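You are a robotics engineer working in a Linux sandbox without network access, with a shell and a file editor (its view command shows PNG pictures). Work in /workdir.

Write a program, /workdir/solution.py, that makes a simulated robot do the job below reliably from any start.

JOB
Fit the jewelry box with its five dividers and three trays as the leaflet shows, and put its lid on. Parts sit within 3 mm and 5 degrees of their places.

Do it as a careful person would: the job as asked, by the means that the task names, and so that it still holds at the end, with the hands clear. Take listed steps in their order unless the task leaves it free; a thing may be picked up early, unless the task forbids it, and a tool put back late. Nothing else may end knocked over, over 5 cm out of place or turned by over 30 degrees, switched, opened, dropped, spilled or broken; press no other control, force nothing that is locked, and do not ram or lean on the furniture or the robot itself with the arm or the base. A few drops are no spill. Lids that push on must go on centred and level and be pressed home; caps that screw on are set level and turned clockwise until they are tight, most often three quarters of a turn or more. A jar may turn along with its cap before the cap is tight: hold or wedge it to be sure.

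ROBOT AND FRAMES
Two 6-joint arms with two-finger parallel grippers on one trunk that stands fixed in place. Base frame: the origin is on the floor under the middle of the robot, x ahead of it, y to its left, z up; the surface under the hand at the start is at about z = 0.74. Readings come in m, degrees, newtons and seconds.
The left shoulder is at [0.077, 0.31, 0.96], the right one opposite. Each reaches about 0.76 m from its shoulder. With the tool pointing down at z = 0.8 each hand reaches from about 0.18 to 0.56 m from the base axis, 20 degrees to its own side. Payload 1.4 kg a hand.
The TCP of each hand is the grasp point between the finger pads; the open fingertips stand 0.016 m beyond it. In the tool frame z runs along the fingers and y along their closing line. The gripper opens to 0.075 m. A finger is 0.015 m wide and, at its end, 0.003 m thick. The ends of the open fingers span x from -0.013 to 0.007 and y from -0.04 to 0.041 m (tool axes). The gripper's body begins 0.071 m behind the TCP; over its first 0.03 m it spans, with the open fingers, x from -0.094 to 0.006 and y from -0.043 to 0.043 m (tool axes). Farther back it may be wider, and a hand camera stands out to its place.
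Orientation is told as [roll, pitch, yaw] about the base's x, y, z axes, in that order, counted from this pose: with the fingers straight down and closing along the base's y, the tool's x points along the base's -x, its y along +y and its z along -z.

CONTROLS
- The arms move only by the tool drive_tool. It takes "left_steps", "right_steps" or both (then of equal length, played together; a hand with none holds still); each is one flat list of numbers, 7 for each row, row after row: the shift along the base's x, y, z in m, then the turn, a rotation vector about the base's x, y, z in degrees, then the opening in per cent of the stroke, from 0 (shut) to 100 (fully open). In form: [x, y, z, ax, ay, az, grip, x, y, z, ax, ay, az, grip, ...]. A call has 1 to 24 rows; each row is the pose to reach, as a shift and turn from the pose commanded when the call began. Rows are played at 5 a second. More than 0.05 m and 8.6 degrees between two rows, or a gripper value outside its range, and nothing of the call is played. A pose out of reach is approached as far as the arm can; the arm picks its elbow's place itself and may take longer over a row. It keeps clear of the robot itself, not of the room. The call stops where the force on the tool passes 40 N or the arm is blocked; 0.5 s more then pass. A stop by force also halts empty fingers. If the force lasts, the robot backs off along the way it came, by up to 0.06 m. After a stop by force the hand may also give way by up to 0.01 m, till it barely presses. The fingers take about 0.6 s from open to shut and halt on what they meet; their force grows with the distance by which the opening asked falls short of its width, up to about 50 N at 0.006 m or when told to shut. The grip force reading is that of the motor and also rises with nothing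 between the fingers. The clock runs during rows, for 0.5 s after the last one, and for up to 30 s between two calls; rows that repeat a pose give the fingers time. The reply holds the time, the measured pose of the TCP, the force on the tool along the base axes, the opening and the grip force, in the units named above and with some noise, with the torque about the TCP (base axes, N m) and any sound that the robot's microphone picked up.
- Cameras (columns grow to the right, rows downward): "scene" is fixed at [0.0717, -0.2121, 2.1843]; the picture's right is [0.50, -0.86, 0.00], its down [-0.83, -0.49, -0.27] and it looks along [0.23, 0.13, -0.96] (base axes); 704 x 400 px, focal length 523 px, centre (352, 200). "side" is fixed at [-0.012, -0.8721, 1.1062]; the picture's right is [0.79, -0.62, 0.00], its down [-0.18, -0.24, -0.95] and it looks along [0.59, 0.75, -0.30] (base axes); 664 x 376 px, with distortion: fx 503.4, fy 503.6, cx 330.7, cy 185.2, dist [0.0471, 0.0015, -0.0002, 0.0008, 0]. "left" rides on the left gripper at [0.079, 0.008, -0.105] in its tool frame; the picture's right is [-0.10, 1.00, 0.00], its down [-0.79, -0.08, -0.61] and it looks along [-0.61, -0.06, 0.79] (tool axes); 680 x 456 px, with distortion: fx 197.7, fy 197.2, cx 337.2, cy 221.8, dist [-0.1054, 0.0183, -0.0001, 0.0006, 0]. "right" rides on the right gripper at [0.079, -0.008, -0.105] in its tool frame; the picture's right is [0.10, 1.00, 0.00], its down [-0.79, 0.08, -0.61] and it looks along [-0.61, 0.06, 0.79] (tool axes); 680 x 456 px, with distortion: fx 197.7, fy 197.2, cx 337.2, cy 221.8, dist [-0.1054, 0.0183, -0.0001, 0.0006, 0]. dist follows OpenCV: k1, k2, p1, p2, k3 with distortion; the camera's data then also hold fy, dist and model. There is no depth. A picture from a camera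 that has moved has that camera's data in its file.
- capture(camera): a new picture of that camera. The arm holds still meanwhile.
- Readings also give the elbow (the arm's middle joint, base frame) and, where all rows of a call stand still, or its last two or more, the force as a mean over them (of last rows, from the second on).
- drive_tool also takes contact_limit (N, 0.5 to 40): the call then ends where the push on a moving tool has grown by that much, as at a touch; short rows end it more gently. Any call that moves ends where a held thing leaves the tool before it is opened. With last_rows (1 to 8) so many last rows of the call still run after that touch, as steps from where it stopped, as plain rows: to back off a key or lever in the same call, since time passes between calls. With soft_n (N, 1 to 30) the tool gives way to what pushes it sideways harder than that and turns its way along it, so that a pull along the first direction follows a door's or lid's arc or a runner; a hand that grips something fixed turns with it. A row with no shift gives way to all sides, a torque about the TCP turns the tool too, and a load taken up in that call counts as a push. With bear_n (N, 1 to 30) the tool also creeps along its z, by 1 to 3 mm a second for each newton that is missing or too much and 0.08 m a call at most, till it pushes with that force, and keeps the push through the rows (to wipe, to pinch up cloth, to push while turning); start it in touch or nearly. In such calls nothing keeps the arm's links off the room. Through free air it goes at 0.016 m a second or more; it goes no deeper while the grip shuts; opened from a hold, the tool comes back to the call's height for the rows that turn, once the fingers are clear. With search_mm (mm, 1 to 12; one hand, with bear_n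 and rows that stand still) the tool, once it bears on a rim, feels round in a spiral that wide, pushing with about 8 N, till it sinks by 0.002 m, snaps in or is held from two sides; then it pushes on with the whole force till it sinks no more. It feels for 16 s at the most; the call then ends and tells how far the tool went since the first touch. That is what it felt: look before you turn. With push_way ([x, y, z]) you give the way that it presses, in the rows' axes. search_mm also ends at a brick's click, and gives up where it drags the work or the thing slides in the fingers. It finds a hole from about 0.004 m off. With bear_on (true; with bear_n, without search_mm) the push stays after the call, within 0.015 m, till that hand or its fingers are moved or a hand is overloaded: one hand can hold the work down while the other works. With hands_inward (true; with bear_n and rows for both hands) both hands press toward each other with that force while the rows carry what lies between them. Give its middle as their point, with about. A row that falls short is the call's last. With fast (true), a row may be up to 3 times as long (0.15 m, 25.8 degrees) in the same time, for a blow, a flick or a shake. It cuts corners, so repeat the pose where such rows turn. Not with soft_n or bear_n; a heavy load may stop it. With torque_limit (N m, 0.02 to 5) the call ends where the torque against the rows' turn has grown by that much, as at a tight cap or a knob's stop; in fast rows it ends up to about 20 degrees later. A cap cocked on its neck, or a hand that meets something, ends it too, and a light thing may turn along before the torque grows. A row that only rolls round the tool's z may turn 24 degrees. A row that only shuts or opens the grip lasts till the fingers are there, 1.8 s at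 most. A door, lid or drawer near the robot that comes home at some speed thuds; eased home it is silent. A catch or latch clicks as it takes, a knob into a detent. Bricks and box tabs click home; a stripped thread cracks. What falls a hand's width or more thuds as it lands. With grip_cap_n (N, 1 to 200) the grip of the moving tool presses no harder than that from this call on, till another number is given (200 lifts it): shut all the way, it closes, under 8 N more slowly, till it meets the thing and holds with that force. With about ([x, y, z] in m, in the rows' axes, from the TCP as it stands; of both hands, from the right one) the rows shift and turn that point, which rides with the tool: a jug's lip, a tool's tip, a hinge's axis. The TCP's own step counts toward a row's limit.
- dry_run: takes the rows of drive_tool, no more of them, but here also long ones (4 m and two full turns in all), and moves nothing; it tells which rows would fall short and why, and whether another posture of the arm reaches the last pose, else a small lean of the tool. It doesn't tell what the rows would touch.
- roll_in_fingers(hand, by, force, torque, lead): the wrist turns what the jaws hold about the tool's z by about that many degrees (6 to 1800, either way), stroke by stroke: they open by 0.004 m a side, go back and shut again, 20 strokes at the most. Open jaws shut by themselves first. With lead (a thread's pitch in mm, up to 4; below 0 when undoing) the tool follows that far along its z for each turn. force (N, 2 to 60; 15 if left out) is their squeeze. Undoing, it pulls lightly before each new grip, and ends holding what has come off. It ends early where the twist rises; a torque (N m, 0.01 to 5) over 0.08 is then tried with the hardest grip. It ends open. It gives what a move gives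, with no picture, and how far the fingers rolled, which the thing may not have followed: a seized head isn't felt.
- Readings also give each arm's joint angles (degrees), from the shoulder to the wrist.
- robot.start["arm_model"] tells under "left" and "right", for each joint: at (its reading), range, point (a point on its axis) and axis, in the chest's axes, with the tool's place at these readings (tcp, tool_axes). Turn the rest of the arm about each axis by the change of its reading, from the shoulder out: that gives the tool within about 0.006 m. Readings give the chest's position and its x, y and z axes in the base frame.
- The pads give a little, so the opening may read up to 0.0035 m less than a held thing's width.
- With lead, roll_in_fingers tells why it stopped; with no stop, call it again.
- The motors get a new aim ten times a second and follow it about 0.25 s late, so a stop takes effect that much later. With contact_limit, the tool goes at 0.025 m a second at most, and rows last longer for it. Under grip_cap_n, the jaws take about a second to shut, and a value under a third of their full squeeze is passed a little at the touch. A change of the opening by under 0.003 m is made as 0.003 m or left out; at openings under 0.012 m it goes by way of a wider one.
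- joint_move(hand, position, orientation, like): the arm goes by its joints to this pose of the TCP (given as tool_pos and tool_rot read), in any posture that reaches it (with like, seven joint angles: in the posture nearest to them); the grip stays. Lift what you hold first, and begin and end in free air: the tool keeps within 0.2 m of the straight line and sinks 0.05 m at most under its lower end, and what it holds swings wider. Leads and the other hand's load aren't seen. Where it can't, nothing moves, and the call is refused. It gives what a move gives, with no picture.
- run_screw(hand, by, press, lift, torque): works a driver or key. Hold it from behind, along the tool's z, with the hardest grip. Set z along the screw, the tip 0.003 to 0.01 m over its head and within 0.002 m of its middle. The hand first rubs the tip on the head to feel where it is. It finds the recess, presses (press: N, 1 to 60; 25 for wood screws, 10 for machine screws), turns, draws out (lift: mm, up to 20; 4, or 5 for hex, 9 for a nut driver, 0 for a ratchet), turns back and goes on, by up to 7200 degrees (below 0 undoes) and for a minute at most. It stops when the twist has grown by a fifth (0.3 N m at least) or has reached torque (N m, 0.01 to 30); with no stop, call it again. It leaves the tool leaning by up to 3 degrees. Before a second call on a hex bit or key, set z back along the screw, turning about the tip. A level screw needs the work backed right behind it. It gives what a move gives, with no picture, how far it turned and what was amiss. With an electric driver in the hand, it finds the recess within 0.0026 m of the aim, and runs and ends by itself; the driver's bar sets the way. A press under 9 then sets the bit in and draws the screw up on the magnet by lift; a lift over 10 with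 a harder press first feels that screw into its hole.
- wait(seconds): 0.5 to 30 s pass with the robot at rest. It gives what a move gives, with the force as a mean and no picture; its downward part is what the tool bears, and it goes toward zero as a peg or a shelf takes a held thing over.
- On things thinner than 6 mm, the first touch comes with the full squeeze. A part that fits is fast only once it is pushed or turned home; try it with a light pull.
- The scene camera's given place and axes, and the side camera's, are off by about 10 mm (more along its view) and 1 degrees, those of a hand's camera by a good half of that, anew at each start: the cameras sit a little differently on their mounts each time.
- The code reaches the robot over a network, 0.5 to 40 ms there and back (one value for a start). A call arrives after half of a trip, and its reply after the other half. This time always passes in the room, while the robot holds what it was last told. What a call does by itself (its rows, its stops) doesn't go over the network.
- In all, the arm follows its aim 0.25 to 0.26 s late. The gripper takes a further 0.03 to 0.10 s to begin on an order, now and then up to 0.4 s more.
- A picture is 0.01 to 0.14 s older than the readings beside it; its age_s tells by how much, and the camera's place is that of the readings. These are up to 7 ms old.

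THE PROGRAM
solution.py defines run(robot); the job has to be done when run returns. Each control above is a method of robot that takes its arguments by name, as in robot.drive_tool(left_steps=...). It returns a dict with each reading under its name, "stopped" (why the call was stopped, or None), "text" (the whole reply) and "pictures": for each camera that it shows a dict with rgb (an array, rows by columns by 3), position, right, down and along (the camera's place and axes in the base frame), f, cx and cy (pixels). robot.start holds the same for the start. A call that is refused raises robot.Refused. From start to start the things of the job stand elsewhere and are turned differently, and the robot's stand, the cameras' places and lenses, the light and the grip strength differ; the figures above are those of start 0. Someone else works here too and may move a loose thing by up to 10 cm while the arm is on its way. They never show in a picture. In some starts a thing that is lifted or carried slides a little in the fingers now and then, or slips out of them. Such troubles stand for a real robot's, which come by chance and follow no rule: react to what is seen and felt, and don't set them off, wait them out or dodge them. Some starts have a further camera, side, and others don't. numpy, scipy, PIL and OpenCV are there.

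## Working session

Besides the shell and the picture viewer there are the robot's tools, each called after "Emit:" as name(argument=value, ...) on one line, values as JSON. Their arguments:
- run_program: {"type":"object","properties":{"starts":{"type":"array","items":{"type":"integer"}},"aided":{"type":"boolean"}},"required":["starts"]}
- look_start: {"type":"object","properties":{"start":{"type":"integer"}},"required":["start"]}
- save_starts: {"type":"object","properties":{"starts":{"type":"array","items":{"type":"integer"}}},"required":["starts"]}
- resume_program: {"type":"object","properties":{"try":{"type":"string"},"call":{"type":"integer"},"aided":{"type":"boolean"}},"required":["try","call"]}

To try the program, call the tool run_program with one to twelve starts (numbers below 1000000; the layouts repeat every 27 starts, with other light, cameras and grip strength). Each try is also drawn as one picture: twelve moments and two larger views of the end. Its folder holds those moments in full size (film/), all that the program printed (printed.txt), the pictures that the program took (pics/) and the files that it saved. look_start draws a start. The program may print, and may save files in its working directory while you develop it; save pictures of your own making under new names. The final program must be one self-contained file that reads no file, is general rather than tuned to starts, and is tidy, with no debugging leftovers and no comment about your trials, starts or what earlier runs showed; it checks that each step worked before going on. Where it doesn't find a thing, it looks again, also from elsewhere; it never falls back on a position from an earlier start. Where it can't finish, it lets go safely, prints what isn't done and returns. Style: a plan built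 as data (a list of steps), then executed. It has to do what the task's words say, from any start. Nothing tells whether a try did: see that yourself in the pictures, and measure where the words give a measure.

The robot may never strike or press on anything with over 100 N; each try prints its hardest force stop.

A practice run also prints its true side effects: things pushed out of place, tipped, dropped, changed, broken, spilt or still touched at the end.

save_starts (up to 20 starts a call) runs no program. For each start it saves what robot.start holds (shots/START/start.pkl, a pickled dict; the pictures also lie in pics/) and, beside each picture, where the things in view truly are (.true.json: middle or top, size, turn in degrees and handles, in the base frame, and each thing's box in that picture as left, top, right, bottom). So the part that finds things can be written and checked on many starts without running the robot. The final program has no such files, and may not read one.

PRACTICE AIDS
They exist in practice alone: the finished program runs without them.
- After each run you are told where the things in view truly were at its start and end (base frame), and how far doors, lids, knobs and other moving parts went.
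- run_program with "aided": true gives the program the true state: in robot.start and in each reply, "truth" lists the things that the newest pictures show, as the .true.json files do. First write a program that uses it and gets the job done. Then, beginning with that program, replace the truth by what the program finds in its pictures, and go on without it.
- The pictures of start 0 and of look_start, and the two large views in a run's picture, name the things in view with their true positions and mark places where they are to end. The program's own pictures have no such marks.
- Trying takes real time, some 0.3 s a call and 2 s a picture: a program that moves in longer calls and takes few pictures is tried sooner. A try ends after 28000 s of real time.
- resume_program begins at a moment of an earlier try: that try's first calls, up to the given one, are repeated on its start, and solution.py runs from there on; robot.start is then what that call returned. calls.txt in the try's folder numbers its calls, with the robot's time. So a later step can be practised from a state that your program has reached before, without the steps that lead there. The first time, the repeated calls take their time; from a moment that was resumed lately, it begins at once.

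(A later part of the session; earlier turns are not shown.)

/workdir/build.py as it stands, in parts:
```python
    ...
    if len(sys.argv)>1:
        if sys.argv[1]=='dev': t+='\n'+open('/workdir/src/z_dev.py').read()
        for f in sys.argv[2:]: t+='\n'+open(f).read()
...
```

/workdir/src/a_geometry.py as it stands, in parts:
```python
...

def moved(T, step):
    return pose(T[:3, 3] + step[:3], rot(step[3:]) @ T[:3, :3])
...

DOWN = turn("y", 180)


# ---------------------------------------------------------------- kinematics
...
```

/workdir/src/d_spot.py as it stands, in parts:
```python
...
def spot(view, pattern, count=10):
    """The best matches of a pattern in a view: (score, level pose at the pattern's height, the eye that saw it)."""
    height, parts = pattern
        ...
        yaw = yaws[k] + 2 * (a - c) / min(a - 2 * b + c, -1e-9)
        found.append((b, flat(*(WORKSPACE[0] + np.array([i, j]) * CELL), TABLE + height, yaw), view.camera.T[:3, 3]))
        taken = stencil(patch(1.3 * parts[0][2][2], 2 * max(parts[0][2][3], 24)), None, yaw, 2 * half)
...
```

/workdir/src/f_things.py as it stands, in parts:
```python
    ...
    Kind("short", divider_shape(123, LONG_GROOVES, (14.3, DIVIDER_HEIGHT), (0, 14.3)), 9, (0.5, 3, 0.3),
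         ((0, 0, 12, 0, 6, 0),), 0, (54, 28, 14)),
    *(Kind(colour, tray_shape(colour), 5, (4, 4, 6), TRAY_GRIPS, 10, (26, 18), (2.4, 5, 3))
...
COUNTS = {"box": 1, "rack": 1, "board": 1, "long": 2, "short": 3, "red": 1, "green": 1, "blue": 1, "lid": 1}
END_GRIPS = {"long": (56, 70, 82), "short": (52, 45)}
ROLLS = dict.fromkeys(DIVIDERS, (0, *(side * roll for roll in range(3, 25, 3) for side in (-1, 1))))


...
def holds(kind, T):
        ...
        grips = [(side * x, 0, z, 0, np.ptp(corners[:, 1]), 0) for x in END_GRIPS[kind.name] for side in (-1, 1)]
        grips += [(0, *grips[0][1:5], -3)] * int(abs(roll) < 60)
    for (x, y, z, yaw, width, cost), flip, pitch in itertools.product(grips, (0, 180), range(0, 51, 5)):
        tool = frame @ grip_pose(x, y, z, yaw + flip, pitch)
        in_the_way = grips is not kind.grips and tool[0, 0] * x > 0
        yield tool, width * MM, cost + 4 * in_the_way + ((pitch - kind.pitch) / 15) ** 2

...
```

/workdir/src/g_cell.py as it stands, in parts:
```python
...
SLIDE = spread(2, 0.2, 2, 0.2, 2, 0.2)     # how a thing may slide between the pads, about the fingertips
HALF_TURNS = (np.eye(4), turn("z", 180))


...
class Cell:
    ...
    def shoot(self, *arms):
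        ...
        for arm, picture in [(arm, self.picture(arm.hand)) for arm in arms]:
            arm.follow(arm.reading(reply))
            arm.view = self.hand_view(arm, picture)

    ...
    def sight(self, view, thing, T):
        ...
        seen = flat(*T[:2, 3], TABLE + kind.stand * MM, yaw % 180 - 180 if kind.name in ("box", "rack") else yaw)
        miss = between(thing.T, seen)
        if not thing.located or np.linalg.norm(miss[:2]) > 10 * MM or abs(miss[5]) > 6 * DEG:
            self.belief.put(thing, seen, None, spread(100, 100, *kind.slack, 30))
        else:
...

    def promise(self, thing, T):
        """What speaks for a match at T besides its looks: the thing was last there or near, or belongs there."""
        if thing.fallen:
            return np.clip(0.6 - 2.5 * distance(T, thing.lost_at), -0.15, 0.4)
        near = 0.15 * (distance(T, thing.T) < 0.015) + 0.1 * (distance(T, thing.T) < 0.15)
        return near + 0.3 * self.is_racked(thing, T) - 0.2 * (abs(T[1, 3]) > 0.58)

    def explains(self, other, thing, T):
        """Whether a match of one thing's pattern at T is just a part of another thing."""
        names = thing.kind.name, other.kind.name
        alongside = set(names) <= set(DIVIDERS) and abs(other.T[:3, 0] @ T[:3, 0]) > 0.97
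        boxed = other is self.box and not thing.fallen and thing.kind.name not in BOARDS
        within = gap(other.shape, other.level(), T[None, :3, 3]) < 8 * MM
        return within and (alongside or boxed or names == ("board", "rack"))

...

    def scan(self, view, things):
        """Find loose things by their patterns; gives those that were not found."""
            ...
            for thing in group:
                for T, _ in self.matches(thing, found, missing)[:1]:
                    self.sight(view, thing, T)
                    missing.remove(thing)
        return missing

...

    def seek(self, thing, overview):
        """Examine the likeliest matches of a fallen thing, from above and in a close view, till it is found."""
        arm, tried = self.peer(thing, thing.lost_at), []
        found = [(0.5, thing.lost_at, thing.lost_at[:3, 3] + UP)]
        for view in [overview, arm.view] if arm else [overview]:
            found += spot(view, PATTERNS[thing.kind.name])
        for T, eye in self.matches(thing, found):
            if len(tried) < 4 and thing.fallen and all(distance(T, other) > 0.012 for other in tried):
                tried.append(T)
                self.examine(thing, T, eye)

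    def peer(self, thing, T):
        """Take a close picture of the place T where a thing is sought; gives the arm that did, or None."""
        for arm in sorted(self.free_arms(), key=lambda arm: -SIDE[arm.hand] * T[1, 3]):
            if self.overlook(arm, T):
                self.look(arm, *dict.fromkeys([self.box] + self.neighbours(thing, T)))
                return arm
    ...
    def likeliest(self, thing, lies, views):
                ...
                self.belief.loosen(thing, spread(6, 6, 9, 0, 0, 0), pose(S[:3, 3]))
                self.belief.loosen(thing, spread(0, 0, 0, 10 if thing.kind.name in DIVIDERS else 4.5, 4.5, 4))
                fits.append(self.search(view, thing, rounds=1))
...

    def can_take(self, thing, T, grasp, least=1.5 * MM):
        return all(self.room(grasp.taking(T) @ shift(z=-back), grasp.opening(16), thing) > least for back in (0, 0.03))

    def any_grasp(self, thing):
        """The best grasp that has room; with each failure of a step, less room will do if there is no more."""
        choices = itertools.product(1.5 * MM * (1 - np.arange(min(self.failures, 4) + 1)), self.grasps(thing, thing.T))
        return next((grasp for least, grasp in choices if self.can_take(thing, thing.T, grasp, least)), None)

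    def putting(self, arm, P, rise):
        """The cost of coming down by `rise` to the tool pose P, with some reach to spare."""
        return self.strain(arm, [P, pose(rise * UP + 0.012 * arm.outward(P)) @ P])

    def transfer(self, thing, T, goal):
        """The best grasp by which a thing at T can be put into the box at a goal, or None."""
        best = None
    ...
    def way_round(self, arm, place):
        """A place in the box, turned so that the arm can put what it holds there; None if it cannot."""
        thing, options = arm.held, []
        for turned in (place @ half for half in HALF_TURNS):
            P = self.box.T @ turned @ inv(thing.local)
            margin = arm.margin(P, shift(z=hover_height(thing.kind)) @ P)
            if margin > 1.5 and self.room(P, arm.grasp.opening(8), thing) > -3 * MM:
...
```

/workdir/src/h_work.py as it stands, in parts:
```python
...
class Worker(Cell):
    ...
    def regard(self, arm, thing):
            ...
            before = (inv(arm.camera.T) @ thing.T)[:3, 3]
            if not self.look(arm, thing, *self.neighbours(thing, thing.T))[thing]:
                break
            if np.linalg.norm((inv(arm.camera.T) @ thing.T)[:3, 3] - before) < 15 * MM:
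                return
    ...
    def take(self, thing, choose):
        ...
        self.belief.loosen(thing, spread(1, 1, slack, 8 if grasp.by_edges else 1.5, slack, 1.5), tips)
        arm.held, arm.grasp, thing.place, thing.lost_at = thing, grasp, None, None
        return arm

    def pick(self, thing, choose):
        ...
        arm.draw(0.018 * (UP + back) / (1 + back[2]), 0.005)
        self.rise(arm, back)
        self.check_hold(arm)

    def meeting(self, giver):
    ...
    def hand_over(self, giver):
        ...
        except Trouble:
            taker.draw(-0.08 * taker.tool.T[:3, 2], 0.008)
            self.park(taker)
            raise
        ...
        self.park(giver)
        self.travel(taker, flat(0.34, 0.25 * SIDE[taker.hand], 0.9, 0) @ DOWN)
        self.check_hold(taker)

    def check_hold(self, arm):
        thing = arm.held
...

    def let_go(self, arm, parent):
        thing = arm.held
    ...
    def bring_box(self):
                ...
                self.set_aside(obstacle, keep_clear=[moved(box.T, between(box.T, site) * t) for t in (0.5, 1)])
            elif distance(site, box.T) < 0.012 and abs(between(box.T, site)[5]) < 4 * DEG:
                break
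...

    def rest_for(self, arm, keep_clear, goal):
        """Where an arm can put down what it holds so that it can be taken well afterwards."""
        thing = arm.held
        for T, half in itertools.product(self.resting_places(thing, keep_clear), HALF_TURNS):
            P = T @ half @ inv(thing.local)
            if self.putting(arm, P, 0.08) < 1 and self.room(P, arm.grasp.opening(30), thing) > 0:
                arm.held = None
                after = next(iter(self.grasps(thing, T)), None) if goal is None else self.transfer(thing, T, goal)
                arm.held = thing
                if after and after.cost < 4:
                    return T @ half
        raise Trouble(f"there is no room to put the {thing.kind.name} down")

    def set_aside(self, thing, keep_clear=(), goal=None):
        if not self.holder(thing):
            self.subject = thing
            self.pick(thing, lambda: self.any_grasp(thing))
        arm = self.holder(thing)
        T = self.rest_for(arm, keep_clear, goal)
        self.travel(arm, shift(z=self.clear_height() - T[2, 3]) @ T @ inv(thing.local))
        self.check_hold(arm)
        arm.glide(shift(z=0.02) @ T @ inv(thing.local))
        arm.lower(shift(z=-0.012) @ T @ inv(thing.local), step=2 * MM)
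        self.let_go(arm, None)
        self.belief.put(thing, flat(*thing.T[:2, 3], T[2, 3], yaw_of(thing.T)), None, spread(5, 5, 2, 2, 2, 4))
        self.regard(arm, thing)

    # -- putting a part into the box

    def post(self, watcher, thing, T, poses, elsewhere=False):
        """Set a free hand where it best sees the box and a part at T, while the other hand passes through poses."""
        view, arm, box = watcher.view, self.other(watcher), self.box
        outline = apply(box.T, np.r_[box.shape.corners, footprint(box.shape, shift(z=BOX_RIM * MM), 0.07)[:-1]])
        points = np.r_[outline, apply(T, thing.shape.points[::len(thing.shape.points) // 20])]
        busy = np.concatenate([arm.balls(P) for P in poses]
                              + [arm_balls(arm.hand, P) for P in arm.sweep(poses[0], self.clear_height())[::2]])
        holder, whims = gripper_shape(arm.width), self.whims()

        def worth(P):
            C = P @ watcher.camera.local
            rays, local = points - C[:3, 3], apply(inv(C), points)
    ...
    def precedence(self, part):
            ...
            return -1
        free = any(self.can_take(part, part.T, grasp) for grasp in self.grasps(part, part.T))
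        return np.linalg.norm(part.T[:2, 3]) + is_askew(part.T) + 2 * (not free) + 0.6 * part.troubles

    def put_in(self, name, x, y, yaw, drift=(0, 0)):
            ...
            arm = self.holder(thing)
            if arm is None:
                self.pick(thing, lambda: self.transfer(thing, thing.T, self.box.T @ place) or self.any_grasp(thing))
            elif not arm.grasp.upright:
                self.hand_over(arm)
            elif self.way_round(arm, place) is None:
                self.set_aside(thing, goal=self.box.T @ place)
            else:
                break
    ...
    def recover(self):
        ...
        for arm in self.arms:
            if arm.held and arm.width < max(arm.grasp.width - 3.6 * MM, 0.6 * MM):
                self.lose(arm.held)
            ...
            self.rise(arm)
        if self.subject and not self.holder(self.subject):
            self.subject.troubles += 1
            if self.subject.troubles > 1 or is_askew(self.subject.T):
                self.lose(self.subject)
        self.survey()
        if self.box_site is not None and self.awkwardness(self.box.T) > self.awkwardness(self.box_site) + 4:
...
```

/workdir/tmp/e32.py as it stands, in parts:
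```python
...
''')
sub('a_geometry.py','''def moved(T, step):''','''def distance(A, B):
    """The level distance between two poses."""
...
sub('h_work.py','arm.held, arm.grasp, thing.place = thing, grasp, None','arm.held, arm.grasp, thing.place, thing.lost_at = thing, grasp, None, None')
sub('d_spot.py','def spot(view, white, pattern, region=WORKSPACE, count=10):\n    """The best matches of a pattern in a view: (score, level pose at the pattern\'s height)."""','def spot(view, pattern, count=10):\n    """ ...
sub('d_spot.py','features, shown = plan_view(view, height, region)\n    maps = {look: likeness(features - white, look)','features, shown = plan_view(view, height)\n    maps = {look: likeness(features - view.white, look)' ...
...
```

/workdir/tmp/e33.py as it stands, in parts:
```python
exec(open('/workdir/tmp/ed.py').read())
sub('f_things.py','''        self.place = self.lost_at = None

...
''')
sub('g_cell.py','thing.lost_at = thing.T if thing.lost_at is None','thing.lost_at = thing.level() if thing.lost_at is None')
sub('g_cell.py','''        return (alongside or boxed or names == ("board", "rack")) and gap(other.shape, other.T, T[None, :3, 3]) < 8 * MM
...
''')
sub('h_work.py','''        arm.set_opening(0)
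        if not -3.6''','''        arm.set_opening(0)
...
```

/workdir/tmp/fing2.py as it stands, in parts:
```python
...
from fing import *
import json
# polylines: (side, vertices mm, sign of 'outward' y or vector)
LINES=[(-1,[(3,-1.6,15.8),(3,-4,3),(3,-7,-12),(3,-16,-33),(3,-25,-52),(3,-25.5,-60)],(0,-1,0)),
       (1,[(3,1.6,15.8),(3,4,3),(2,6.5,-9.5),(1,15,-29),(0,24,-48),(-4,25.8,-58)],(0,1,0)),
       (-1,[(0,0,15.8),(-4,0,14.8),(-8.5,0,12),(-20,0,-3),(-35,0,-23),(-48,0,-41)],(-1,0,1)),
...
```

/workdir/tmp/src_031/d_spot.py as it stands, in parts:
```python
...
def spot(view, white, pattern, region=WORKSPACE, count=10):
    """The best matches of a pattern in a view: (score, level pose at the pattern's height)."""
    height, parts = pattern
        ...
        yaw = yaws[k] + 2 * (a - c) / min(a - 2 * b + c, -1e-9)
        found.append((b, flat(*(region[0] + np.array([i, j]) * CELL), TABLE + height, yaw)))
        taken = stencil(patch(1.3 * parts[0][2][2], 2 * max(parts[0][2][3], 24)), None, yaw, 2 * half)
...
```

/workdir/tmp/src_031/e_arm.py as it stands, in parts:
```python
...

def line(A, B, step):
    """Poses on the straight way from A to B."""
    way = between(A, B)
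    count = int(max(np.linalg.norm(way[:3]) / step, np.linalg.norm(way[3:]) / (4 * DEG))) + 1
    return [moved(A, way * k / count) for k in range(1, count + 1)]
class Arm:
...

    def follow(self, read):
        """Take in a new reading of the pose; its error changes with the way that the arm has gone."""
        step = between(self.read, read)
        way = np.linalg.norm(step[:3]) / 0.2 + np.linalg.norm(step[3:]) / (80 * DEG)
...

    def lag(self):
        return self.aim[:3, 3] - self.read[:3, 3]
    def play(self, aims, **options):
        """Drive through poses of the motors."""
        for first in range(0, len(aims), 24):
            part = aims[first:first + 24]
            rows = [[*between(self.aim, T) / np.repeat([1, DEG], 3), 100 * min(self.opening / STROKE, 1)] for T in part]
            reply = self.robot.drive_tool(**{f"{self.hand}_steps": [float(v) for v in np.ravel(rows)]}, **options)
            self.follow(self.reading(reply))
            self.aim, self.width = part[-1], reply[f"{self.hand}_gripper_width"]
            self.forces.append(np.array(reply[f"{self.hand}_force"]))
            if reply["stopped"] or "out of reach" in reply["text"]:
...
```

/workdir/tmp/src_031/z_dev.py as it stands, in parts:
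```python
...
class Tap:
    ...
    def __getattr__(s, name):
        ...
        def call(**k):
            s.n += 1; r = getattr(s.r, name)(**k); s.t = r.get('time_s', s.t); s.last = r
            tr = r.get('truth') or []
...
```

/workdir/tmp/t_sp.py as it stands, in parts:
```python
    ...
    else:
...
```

View /workdir/tmp/v.png

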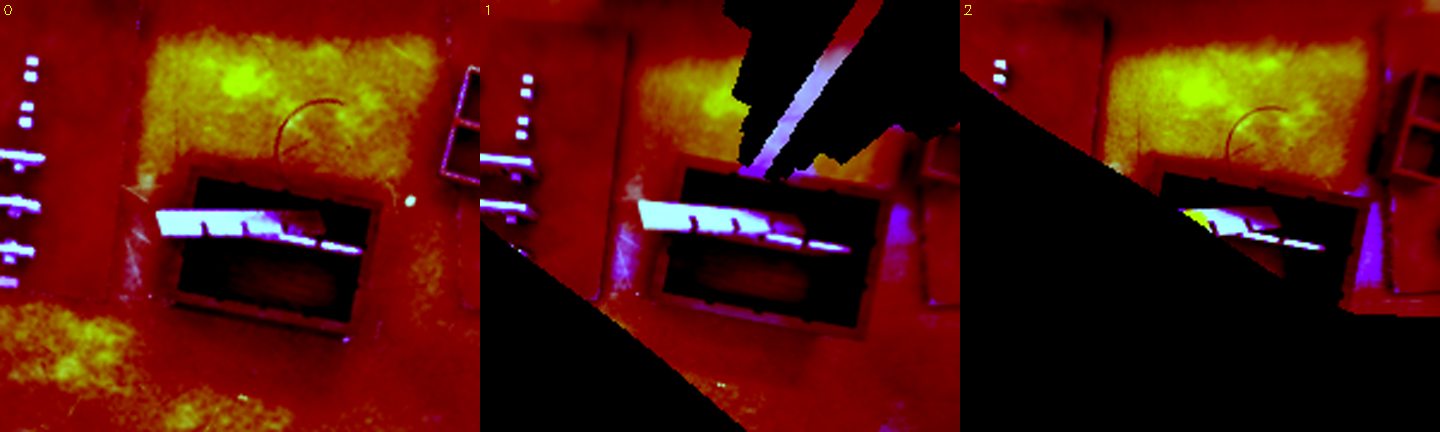

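```bash
cd /workdir; cp -r src tmp/src_034; cat > tmp/e34.py <<'EOF'
exec(open('/workdir/tmp/ed.py').read())
# A rows are split
sub('e_arm.py','def line(A, B, step):','def line(A, B, step, swing=4):')
sub('e_arm.py','/ (4 * DEG))) + 1','/ (swing * DEG))) + 1')
sub('e_arm.py','''        for first in range(0, len(aims), 24):
''','''        aims = [P for A, B in zip([self.aim] + aims, aims) for P in line(A, B, 0.048, 8.3)]
        for first in range(0, len(aims), 24):
''')
sub('e_arm.py','''            self.follow(self.reading(reply))
            self.aim, self.width = part[-1], reply[f"{self.hand}_gripper_width"]
''','''            self.follow(reply)
            self.aim = part[-1]
''')
sub('e_arm.py','''    def follow(self, read):
        """Take in a new reading of the pose; its error changes with the way that the arm has gone."""
        step =''','''    def follow(self, reply):
        """Take in new readings; the error of the pose changes with the way that the arm has gone."""
        read, self.width = self.reading(reply), reply[f"{self.hand}_gripper_width"]
        step =''')
sub('e_arm.py','''    def lag(self):''','''    def has_dropped(self):
        return self.held is not None and self.width < max(self.grasp.width - 3.6 * MM, 0.6 * MM)

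    def lag(self):''')
sub('g_cell.py','''            arm.follow(arm.reading(reply))
''','''            arm.follow(reply)
            if arm.has_dropped():
                raise Trouble(f"the {arm.held.kind.name} has slipped out of the fingers")
''')
sub('h_work.py','if arm.held and arm.width < max(arm.grasp.width - 3.6 * MM, 0.6 * MM):','if arm.has_dropped():')
# B centred grip
sub('f_things.py','((0, 0, 12, 0, 6, 0),), 0, (54, 28, 14))','((-3, 0, 13, 0, 6, 0),), 0, (54, 28, 14))')
sub('f_things.py','''        tool = frame @ grip_pose(x, y, z, yaw + flip, pitch)
        in_the_way = grips is not kind.grips and tool[0, 0] * x > 0
''','''        tool = frame @ half @ grip_pose(x, y, z, yaw, pitch)
        in_the_way = grips is not kind.grips and x < -10
''')
sub('f_things.py','for (x, y, z, yaw, width, cost), flip, pitch in itertools.product(grips, (0, 180), range(0, 51, 5)):','for (x, y, z, yaw, width, cost), half, pitch in itertools.product(grips, HALF_TURNS, range(0, 51, 5)):')
sub('f_things.py','grips += [(0, *grips[0][1:5], -3)]','grips += [(-3, *grips[0][1:5], -3)]')
sub('g_cell.py','HALF_TURNS = (np.eye(4), turn("z", 180))\n','')
sub('a_geometry.py','DOWN = turn("y", 180)\n','DOWN = turn("y", 180)\nHALF_TURNS = (np.eye(4), turn("z", 180))\n')
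sub('f_things.py','''END_GRIPS = {"long": (56, 70, 82), "short": (52, 45)}
''','''END_GRIPS = {"long": (56, 70, 82), "short": (52, 45)}
OFF_MIDDLE = {"long": 30, "short": 5}   # how far along a divider the fingers may be from their best place in the box
''')
sub('g_cell.py','''        thing, options = arm.held, []
        for turned in''','''        thing, options = arm.held, []
        if abs(apply(thing.local, 0.02 * UP)[0] / MM + 6) > OFF_MIDDLE.get(thing.kind.name, np.inf):
            return None
        for turned in''')
# C holds
cut('h_work.py','    def check_hold(','    def let_go(','''    def sees_hold(self, arm):
        """Look how the held part sits in the fingers; False if it is nowhere near where it should be."""
        thing = arm.held
        self.belief.loosen(thing, SLIDE, arm.tool.T @ FINGERTIPS)
        return self.look(arm, thing)[thing] != 0

''')
sub('h_work.py','''        self.rise(arm, back)
        self.check_hold(arm)
''','''        self.rise(arm, back)
''')
sub('h_work.py','''0.9, 0) @ DOWN)
        self.check_hold(taker)
''','''0.9, 0) @ DOWN)
''')
sub('h_work.py','            taker.draw(-0.08 * taker.tool.T[:3, 2], 0.008)\n','            taker.glide(grasp.taking(thing.T) @ shift(z=-0.09))\n')
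sub('h_work.py','''            elif not arm.grasp.upright:
                self.hand_over(arm)
            elif self.way_round(arm, place) is None:
                self.set_aside(thing, goal=self.box.T @ place)
''','''            elif thing.troubles > 1 or not self.sees_hold(arm):
                self.set_aside(thing, goal=self.box.T @ place)
            elif not arm.grasp.upright:
                self.hand_over(arm)
            elif self.way_round(arm, place) is None:
                self.set_aside(thing, goal=self.box.T @ place)
''')
sub('h_work.py','''        arm.held, arm.grasp, thing.place, thing.lost_at = thing, grasp, None, None
''','''        arm.held, arm.grasp = thing, grasp
        thing.place, thing.lost_at, thing.troubles = None, None, 0
''')
sub('h_work.py','''        if self.subject and not self.holder(self.subject):
            self.subject.troubles += 1
            if self.subject.troubles > 1 or is_askew(self.subject.T):
                self.lose(self.subject)
''','''        if self.subject:
            self.subject.troubles += 1
            if not self.holder(self.subject) and (self.subject.troubles > 1 or is_askew(self.subject.T)):
                self.lose(self.subject)
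''')
cut('h_work.py','    def rest_for(','    # -- putting a part','''    def rest_for(self, arm, keep_clear, goal):
        """Where an arm can put down what it holds, as it was taken, so that it can be taken well afterwards."""
        thing, (_, aside, down) = arm.held, arm.grasp.tool[:3, 2]
        lie = np.eye(4) if arm.grasp.upright else rolled(np.arctan2(-aside, -down) / DEG)
        lie = shift(z=-apply(lie, thing.shape.corners)[:, 2].min()) @ lie
        for place, half in itertools.product(self.resting_places(thing, keep_clear), HALF_TURNS):
            T = place @ half @ lie
            P = T @ inv(thing.local)
            if self.putting(arm, P, 0.08) < 1 and self.room(shift(z=0.01) @ P, arm.grasp.opening(30), thing) > 0:
                arm.held = None
                direct = goal is not None and arm.grasp.upright
                after = self.transfer(thing, T, goal) if direct else next(iter(self.grasps(thing, T)), None)
                arm.held = thing
                if after and after.cost < 4 + self.failures:
                    return T
        raise Trouble(f"there is no room to put the {thing.kind.name} down")

    def set_aside(self, thing, keep_clear=(), goal=None):
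        if not self.holder(thing):
            self.subject = thing
            self.pick(thing, lambda: self.any_grasp(thing))
        arm = self.holder(thing)
        T = self.rest_for(arm, keep_clear, goal)
        self.travel(arm, shift(z=self.clear_height() - TABLE) @ T @ inv(thing.local))
        arm.glide(shift(z=0.02 if self.sees_hold(arm) else 0.05) @ T @ inv(thing.local))
        arm.lower(shift(z=-0.012) @ T @ inv(thing.local), step=2 * MM)
        self.let_go(arm, None)
        self.belief.put(thing, pose((*thing.T[:2, 3], T[2, 3]), T[:3, :3]), None, spread(4, 4, 3, 3, 3, 3))
        self.regard(arm, thing)

    def way_out(self, thing):
        """A shift over a free stretch, after most of which a loose thing could be gripped; None if there is none."""
        points = apply(thing.T, thing.shape.points) + 2.5 * MM * UP
        for length in (0.035, 0.06, 0.1):
            options = []
            for bearing in range(0, 360, 20):
                way = length * turn("z", bearing)[:3, 0]
                passed = np.concatenate([points + t * way for t in np.linspace(0.15, 1, 6)])
                if all(shape.depth(apply(inv(B), passed)).max() < 0 for shape, B in self.bodies(but=thing)):
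                    grasps = [self.free_grasp(thing, pose(t * way) @ thing.T) for t in (0.6, 1)]
                    options += [(sum(grasp.cost for grasp in grasps), way)] if all(grasps) else []
            if options:
                return min(options, key=lambda option: option[0])[1]
        return None

    def drag(self, thing):
        """Draw a tipped divider into the open, with shut fingers pressed on its back."""
        way, options = self.way_out(thing), []
        if way is None:
            return

        def touching(lean):
            return pose(apply(thing.T, (thing.shape.lo[0] + thing.shape.hi[0]) / 2) + 3 * MM * UP) @ lean
        for arm, yaw, pitch in itertools.product(self.free_arms(), range(-90, 91, 30), range(0, 61, 10)):
            lean = turn("z", yaw) @ grip_pose(0, 0, -8 * np.sin(pitch * DEG), 0, pitch)
            poses = [pose(step) @ touching(lean) for step in (0.03 * UP, 0 * way, way / 2, way)]
            if all(self.room(P, 0.002, thing) > 0 for P in poses):
                options.append((self.strain(arm, poses) + (pitch / 20) ** 2, arm, lean))
        cost, arm, lean = min(options, key=lambda option: option[0], default=(np.inf, None, None))
        if cost < np.inf:
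            arm.opening = 0.002
            self.travel(arm, shift(z=self.clear_height() - arm.lowest(touching(lean))) @ touching(lean))
            self.regard(arm, thing)
            arm.glide(shift(z=0.02) @ touching(lean))
            self.regard(arm, thing)
            arm.lower(shift(z=-0.012) @ touching(lean), step=2 * MM, limit=5)
            arm.draw(way, 0.004)
            self.belief.put(thing, pose(0.8 * way) @ thing.T, None, spread(6, 6, 6, 5, 8, 8))
            self.rise(arm)
            self.regard(arm, thing)

''')
sub('h_work.py','''            if arm is None:
                self.pick(''','''            if arm is None:
                if is_askew(thing.T) and not self.free_grasp(thing, thing.T):
                    self.drag(thing)
                self.pick(''')
sub('h_work.py','''        free = any(self.can_take(part, part.T, grasp) for grasp in self.grasps(part, part.T))
        return np.linalg.norm(part.T[:2, 3]) + is_askew(part.T) + 2 * (not free) + 0.6 * part.troubles
''','''        blocked = self.free_grasp(part, part.T) is None
        return np.linalg.norm(part.T[:2, 3]) + is_askew(part.T) + 2 * blocked + 0.6 * part.troubles
''')
cut('g_cell.py','    def can_take(self','    def putting(','''    def can_take(self, thing, T, grasp, least=1.5 * MM):
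        poses = (grasp.taking(T) @ shift(z=-back) for back in (3 * MM * grasp.by_edges, 0.03))
        return all(self.room(P, grasp.opening(16), thing) > least for P in poses)

    def free_grasp(self, thing, T, least=1.5 * MM):
        """The best grasp that has room at a thing's pose T, or None."""
        return next((grasp for grasp in self.grasps(thing, T) if self.can_take(thing, T, grasp, least)), None)

    def any_grasp(self, thing):
        """The best grasp that has room; with each failure of a step, less room will do if there is no more."""
        rooms = (1.5 * MM, 0, -1.5 * MM, -3 * MM)[:self.failures + 1]
        return next(filter(None, (self.free_grasp(thing, thing.T, least) for least in rooms)), None)

''')
# D
sub('h_work.py','''            if not self.look(arm, thing, *self.neighbours(thing, thing.T))[thing]:
                break
''','''            agreement = self.look(arm, thing, *self.neighbours(thing, thing.T))[thing]
            if agreement == 0 or agreement is None and not self.holder(thing):
                break
''')
# F
cut('g_cell.py','    def promise(self','    def scan(','''    def promise(self, thing, T):
        """What speaks for a match at T besides its looks: the thing was last there or near, or belongs there."""
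        near = 0.15 * (distance(T, thing.T) < 0.015) + 0.1 * (distance(T, thing.T) < 0.15)
        return near + 0.3 * self.is_racked(thing, T) - 0.2 * (abs(T[1, 3]) > 0.58)

    def explains(self, other, thing, T):
        """Whether a match of one thing's pattern at T is just a part of another thing."""
        names = thing.kind.name, other.kind.name
        alongside = set(names) <= set(DIVIDERS) and abs(other.T[:3, 0] @ T[:3, 0]) > 0.97
        boxed = other is self.box and thing.kind.name not in BOARDS
        within = gap(other.shape, other.level(), T[None, :3, 3]) < 8 * MM
        return within and (alongside or boxed or names == ("board", "rack"))

''')
sub('g_cell.py','''                for T, _ in self.matches(thing, found, missing)[:1]:
                    self.sight(view, thing, T)
                    missing.remove(thing)
''','''                known = [other for other in self.things if other.located and other not in missing]
                rated = [(score + self.promise(thing, T), T) for score, T in found
                         if not any(self.explains(other, thing, T) for other in known)]
                score, T = max(rated, key=lambda match: match[0], default=(0, None))
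                if score > ENOUGH.get(name, 0.55):
                    self.sight(view, thing, T)
                    missing.remove(thing)
''')
cut('g_cell.py','    def seek(self','    def peer(','''    def seek(self, thing, overview):
        """Examine the likeliest matches of a fallen thing, from above and in a close view, till it is found."""
        arm, tried = self.peer(thing, thing.lost_at), []
        found = [(0.4, thing.lost_at, thing.lost_at[:3, 3] + UP)]
        for view in [overview, arm.view] if arm else [overview]:
            for other in self.of_kind(*DIVIDERS):
                if other.located:
                    view.cover(other.shape, inv(view.camera.T) @ other.T)
            found += [(score - min(2.5 * distance(T, thing.lost_at), 0.6), T, view.camera.T[:3, 3])
                      for score, T in spot(view, PATTERNS[thing.kind.name])]
        for score, T, eye in sorted(found, key=lambda match: -match[0]):
            if thing.fallen and score > 0 and len(tried) < 4 and not any(is_near(T, other) for other in tried):
                tried.append(T)
                self.examine(thing, T, eye)

''')
sub('d_spot.py',"(score, level pose at the pattern's height, the eye that saw it)","(score, level pose at the pattern's height)")
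sub('d_spot.py',', TABLE + height, yaw), view.camera.T[:3, 3]))',', TABLE + height, yaw)))')
sub('a_geometry.py','''def moved(T, step):''','''def is_near(A, B):
    """Whether two level poses are much the same, either way round."""
    return distance(A, B) < 0.011 and abs(A[:3, 0] @ B[:3, 0]) > np.cos(5 * DEG)


def moved(T, step):''')
sub('h_work.py','elif distance(site, box.T) < 0.012 and abs(between(box.T, site)[5]) < 4 * DEG:','elif is_near(site, box.T):')
sub('g_cell.py','''        miss = between(thing.T, seen)
        if not thing.located or np.linalg.norm(miss[:2]) > 10 * MM or abs(miss[5]) > 6 * DEG:
''','''        if not (thing.located and is_near(thing.T, seen)):
''')
sub('g_cell.py','spread(0, 0, 0, 10 if thing.kind.name in DIVIDERS else 4.5, 4.5, 4))','spread(8, 0, 0, 10 if thing.kind.name in DIVIDERS else 4.5, 4.5, 4))')
sub('z_dev.py',"wrap(Worker, 'check_hold', None,","wrap(Worker, 'drag', lambda s, t: say('drag', t.T[:3, 3] / MM), lambda s, r, t: say('dragged', t.T[:3, 3] / MM))\nwrap(Worker, 'sees_hold', None,")
sub('z_dev.py',"            s.n += 1; r =","            if time.time() - T0 > 2700: raise TimeoutError('dev cap')\n            s.n += 1; r =")
EOF
python tmp/e34.py && python build.py dev && python tmp/mock.py 8 2>&1 | tail -3 | cut -c1-200; sed -i 's/a.follow(a.reading(TAP.wait()))/a.follow(TAP.wait())/; s/for sc,T,_ in/for sc,T in/' tmp/t_sp.py; grep -n "follow(" tmp/t_*.py | head -5
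python - <<'EOF'
import glob
for r,n in (('034_start140',601),('034_start135',163),('034_start132',1903),('034_start142',423),('034_start141',246)):
    print(r,[int(x[-8:-4]) for x in sorted(glob.glob(f'/workdir/runs/{r}/snap/snap_*')) if n<int(x[-8:-4])<n+12])
EOF
```

```text
2141 lines
#761 done
#761 end t=496 real=95
tmp/t_e3.py:9:    arm.follow(arm.reading(TAP.wait())); arm.view=s.hand_view(arm,p); t=[t for t in s.things if t.fallen][0]
tmp/t_sp.py:7:        a=s.arms[p['name']=='right']; a.follow(TAP.wait()); v=s.hand_view(a,p)
034_start140 [608, 611]
034_start135 [167, 170, 173]
034_start132 [1909, 1912]
034_start142 [429, 432]
034_start141 [252, 255]
```

```bash
cd /workdir; python - <<'EOF'
s=open('/workdir/tmp/x_res.py').read()
s=s.replace("""    run_, n_, k_ = open('/workdir/tmp/res.txt').read().split()
""","""    import json
    at = np.array(robot.start['pictures']['scene']['position'])
    run_, n_, k_ = min((l.split() for l in open('/workdir/tmp/res.txt')), key=lambda l: np.linalg.norm(at - json.load(open(f'/workdir/runs/{l[0]}/pics/000_scene.json' if os.path.exists(f'/workdir/runs/{l[0]}/pics/000_scene.json') else sorted(__import__('glob').glob(f'/workdir/runs/{l[0]}/pics/*_scene.json'))[0]))['position']))
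""").replace("        if t.fallen: t.lost_at = t.level()\n","")
open('/workdir/tmp/x_res.py','w').write(s)
EOF
printf "034_start140 608 6\n034_start135 167 3\n034_start142 429 6\n034_start141 252 4\n" > tmp/res.txt; python build.py dev tmp/x_res.py tmp/x_div.py; for a in 140:608 135:167 142:429 141:252; do sed -n "${a#*:}p" runs/034_start${a%:*}/calls.txt; done
```

```text
2159 lines
608 735.3 s capture
167 209.7 s capture
429 420.3 s capture
252 289.5 s capture
```

Emit:
resume_program(try="034_start140", call=608, aided=true)

```text
start 140: the program ran to its end; ended at 1357 s after 331 calls; force stops 0; side effects: none; picture: runs/035_start140/film.png
truly, at the start (base frame, m): jewelry box middle [0.495, 0.058, 0.771], turned -68.0 degrees; long divider middle [0.544, 0.35, 0.763], turned -91.0 degrees; long divider middle [0.592, 0.349, 0.763], turned -91.0 degrees; short divider middle [0.4, 0.353, 0.763], turned -91.0 degrees; short divider middle [0.448, 0.352, 0.763], turned -91.0 degrees; short divider middle [0.496, 0.351, 0.763], turned -91.0 degrees; red-lined tray middle [0.38, -0.426, 0.754], turned 101.0 degrees; green-lined tray middle [0.474, -0.148, 0.758], turned -113.0 degrees; blue-lined tray middle [0.415, -0.291, 0.758], turned 37.0 degrees; jewelry box lid middle [0.631, -0.359, 0.766], turned -48.0 degrees; tray board middle [0.517, -0.258, 0.744], turned -95.0 degrees; divider board middle [0.52, 0.351, 0.749], turned -91.0 degrees
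truly, at the end (base frame, m): jewelry box middle [0.407, 0.037, 0.771], turned -78.0 degrees; long divider middle [0.427, 0.041, 0.762], turned 102.0 degrees; long divider middle [0.387, 0.032, 0.762], turned -78.0 degrees; short divider middle [0.398, 0.081, 0.762], turned 12.0 degrees; short divider middle [0.417, -0.007, 0.762], turned -168.0 degrees; short divider middle [0.408, 0.037, 0.762], turned 12.0 degrees; red-lined tray middle [0.38, -0.426, 0.754], turned 101.0 degrees; green-lined tray middle [0.474, -0.148, 0.758], turned -113.0 degrees; blue-lined tray middle [0.415, -0.291, 0.758], turned 37.0 degrees; jewelry box lid middle [0.631, -0.359, 0.766], turned -48.0 degrees; divider board middle [0.522, 0.359, 0.749], turned -91.0 degrees; tray board middle [0.517, -0.258, 0.744], turned -95.0 degrees
#649 fit the left short divider: no grasp reaches the short
#708 fit the left short divider: the fingers missed the short
#767 fit the left short divider: the fingers did not get round the short
#769 fit the left short divider: the left arm stopped: stopped in row 19 (left hand): the held thing left the tool; the commanded pose is now the measured one
#803 fit the left short divider: the left arm stopped: stopped in row 4 (left hand): the held thing left the tool; the commanded pose is now the measured one
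#939 done
#939 end t=1357 real=1338
```

Emit:
resume_program(try="034_start135", call=167, aided=true)

```text
start 135: the program ran to its end; ended at 715 s after 412 calls; force stops 0; side effects: none; picture: runs/036_start135/film.png
truly, at the start (base frame, m): jewelry box middle [0.486, -0.009, 0.771], turned -102.0 degrees; long divider middle [0.557, 0.311, 0.763], turned -97.0 degrees; long divider middle [0.605, 0.306, 0.763], turned -97.0 degrees; short divider middle [0.414, 0.327, 0.763], turned -97.0 degrees; short divider middle [0.462, 0.322, 0.763], turned -97.0 degrees; short divider middle [0.509, 0.316, 0.763], turned -97.0 degrees; red-lined tray middle [0.432, -0.477, 0.756], turned -172.0 degrees; green-lined tray middle [0.54, -0.197, 0.758], turned -105.0 degrees; blue-lined tray middle [0.392, -0.286, 0.758], turned -50.0 degrees; jewelry box lid middle [0.648, -0.369, 0.766], turned 12.0 degrees; tray board middle [0.52, -0.314, 0.744], turned -87.0 degrees; divider board middle [0.533, 0.314, 0.749], turned -97.0 degrees
truly, at the end (base frame, m): jewelry box middle [0.402, 0.019, 0.771], turned -100.0 degrees; long divider middle [0.422, 0.016, 0.762], turned 81.0 degrees; long divider middle [0.382, 0.023, 0.762], turned -100.0 degrees; short divider middle [0.394, -0.025, 0.762], turned 170.0 degrees; short divider middle [0.403, 0.02, 0.762], turned 170.0 degrees; short divider middle [0.41, 0.064, 0.762], turned 171.0 degrees; red-lined tray middle [0.432, -0.477, 0.756], turned -172.0 degrees; green-lined tray middle [0.54, -0.197, 0.758], turned -105.0 degrees; blue-lined tray middle [0.392, -0.286, 0.758], turned -50.0 degrees; jewelry box lid middle [0.648, -0.369, 0.766], turned 12.0 degrees; tray board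 middle [0.52, -0.314, 0.744], turned -87.0 degrees; divider board middle [0.533, 0.314, 0.749], turned -97.0 degrees
#207 fit the near long divider: the long has slipped out of the fingers
#579 done
#579 end t=716 real=1498
```

```bash
cd /workdir; python tmp/cond.py 035_start140 608 940 'DROP|PRINT|examined|meeting|approach|gripped|set_aside|hold|drag' 140; python tmp/cond.py 036_start135 167 330 'DROP|PRINT|examined|meeting|approach|gripped|set_aside|hold|drag' 140
```

```text
#623 examined short at [460. 180.] True [454.8 184.6 742.9] tilt 89 ['L:short 1.00/113/s0'] ERR [-0.3 0.3 -0.9] ([0.453, 0.181, 0.743], 90)
#623 drag [450.9 197.8 742.5]
#649 dragged [447.1 196.3 745.4]
#649 PRINT no grasp reaches the short
#663 examined short at [457.5 180. ] True [453.2 183.7 742.7] tilt 89 ['L:short 1.00/115/s0'] ERR [ 0.6 0.4 -1.1] ([0.452, 0.181, 0.743], 90
#663 drag [449.3 197. 742.6]
#689 dragged [445.9 195.9 744.5]
#689 approach short left pitch 90 roll -9 w 27.6 cost 2.4 [445.9 195.9 744.5] 17
#708 PRINT the fingers missed the short
#723 examined short at [447.5 197.5] True [443.7 200.7 743.7] tilt 90 ['L:short 1.00/90/s0'] ERR [ 0.2 0.5 -0.1] ([0.444, 0.2, 0.743], 90)
#723 approach short left pitch 90 roll 0 w 27.6 cost 4.5 [442.2 214.5 743.7] 6
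#742 gripped w 26.8 miss [-1.6 -0.7 2.5 0.2 -0. 0.1]
#746 hold [ 0.4 -0. -2.9 -0.2 0.2 -0.1] w 26.8
#746 meeting left [ 349.4 -173.3 933.8] [ 41.3 53.6 96.6 -60.2 31.5 89.9] taker [17.3 12.7 96.5 58.1 98. 31.4] gap 33
#748 approach short right pitch 15 roll 0 w 6.0 cost 1.2 [ 402.5 -199.7 916.1] -14
#767 PRINT the fingers did not get round the short
#769 PRINT the left arm stopped: stopped in row 19 (left hand): the held thing left the tool; the commanded pose is now the measured one
#783 examined short at [337.5 547.5] True [330.4 545.5 747.1] tilt 86 ['L:short 1.00/110/s0'] ERR [10.1 1.3 3.1] ([0.333, 0.556, 0.743], 90)
#783 approach short left pitch 86 roll 0 w 28.0 cost 0.6 [319.6 537. 746.1] 128
#801 gripped w 27.0 miss [ 1.2 -0.5 1.9 0.9 0.1 -0.3]
#803 PRINT the left arm stopped: stopped in row 4 (left hand): the held thing left the tool; the commanded pose is now the measured one
#818 examined short at [337.5 557.5] True [333.4 555.1 747. ] tilt 84 ['L:short 1.00/109/s0'] ERR [9.7 3.6 3. ] ([0.334, 0.566, 0.743], 90)
#818 approach short left pitch 84 roll 0 w 28.1 cost 0.6 [322.6 546.6 745.6] 128
#837 gripped w 26.8 miss [ 0. -2.9 2.8 1.7 -0.1 -0.2]
#841 hold [ 0. -0.4 -3. -3.2 -0.3 0.9] w 26.8
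#841 meeting left [503.3 -76.6 934. ] [ 25.6 51.5 98.4 -57.3 45.4 88.7] taker [27.3 28. 76.3 56.1 94.2 11.6] gap 50
#843 approach short right pitch 20 roll 0 w 6.0 cost 2.2 [462.2 -99.1 918.5] 16
#863 gripped w 5.3 miss [-0.1 0. -0.3 0. -0.1 0. ]
#870 hold [ 0.5 0.5 0.1 0.5 0.4 -0. ] w 5.3
#939 PRINT done
#939 PRINT end t=1357 real=1338
#182 examined long at [445. 57.5] True [433.9 52. 789.3] tilt 68 ['L:long 0.88/191/s0'] ERR [-0.4 0.3 0.1] ([0.434, 0.051, 0.789], 67)
#182 approach long right pitch 66 roll 0 w 27.7 cost 0.0 [446.3 55.2 784.1] 96
#203 gripped w 25.7 miss [-0.7 -1.1 1.2 0.3 -0.2 0.4]
#207 PRINT the long has slipped out of the fingers
#223 examined long at [445. 37.5] True [432.6 37.6 789.1] tilt 19 ['L:long 0.99/165/s0'] ERR [ 0.9 1.4 -3.3] ([0.43, 0.037, 0.792], 20)
#223 approach long right pitch 0 roll 0 w 6.0 cost 0.0 [432.2 42. 776. ] 96
#244 gripped w 5.5 miss [-0.8 1.2 2.4 -0.2 -0.2 0.1]
#248 hold [-0.2 -0.1 -1.3 0.4 0.8 -0. ] w 5.5
#308 approach short left pitch 5 roll 0 w 6.0 cost 0.1 [412.8 332. 749. ] 83
#326 gripped w 5.5 miss [ 0.3 0.2 0.6 0. -0.1 0.1]
#330 hold [-0.7 -0.1 -0.7 0.2 0.2 -0.4] w 5.5
```

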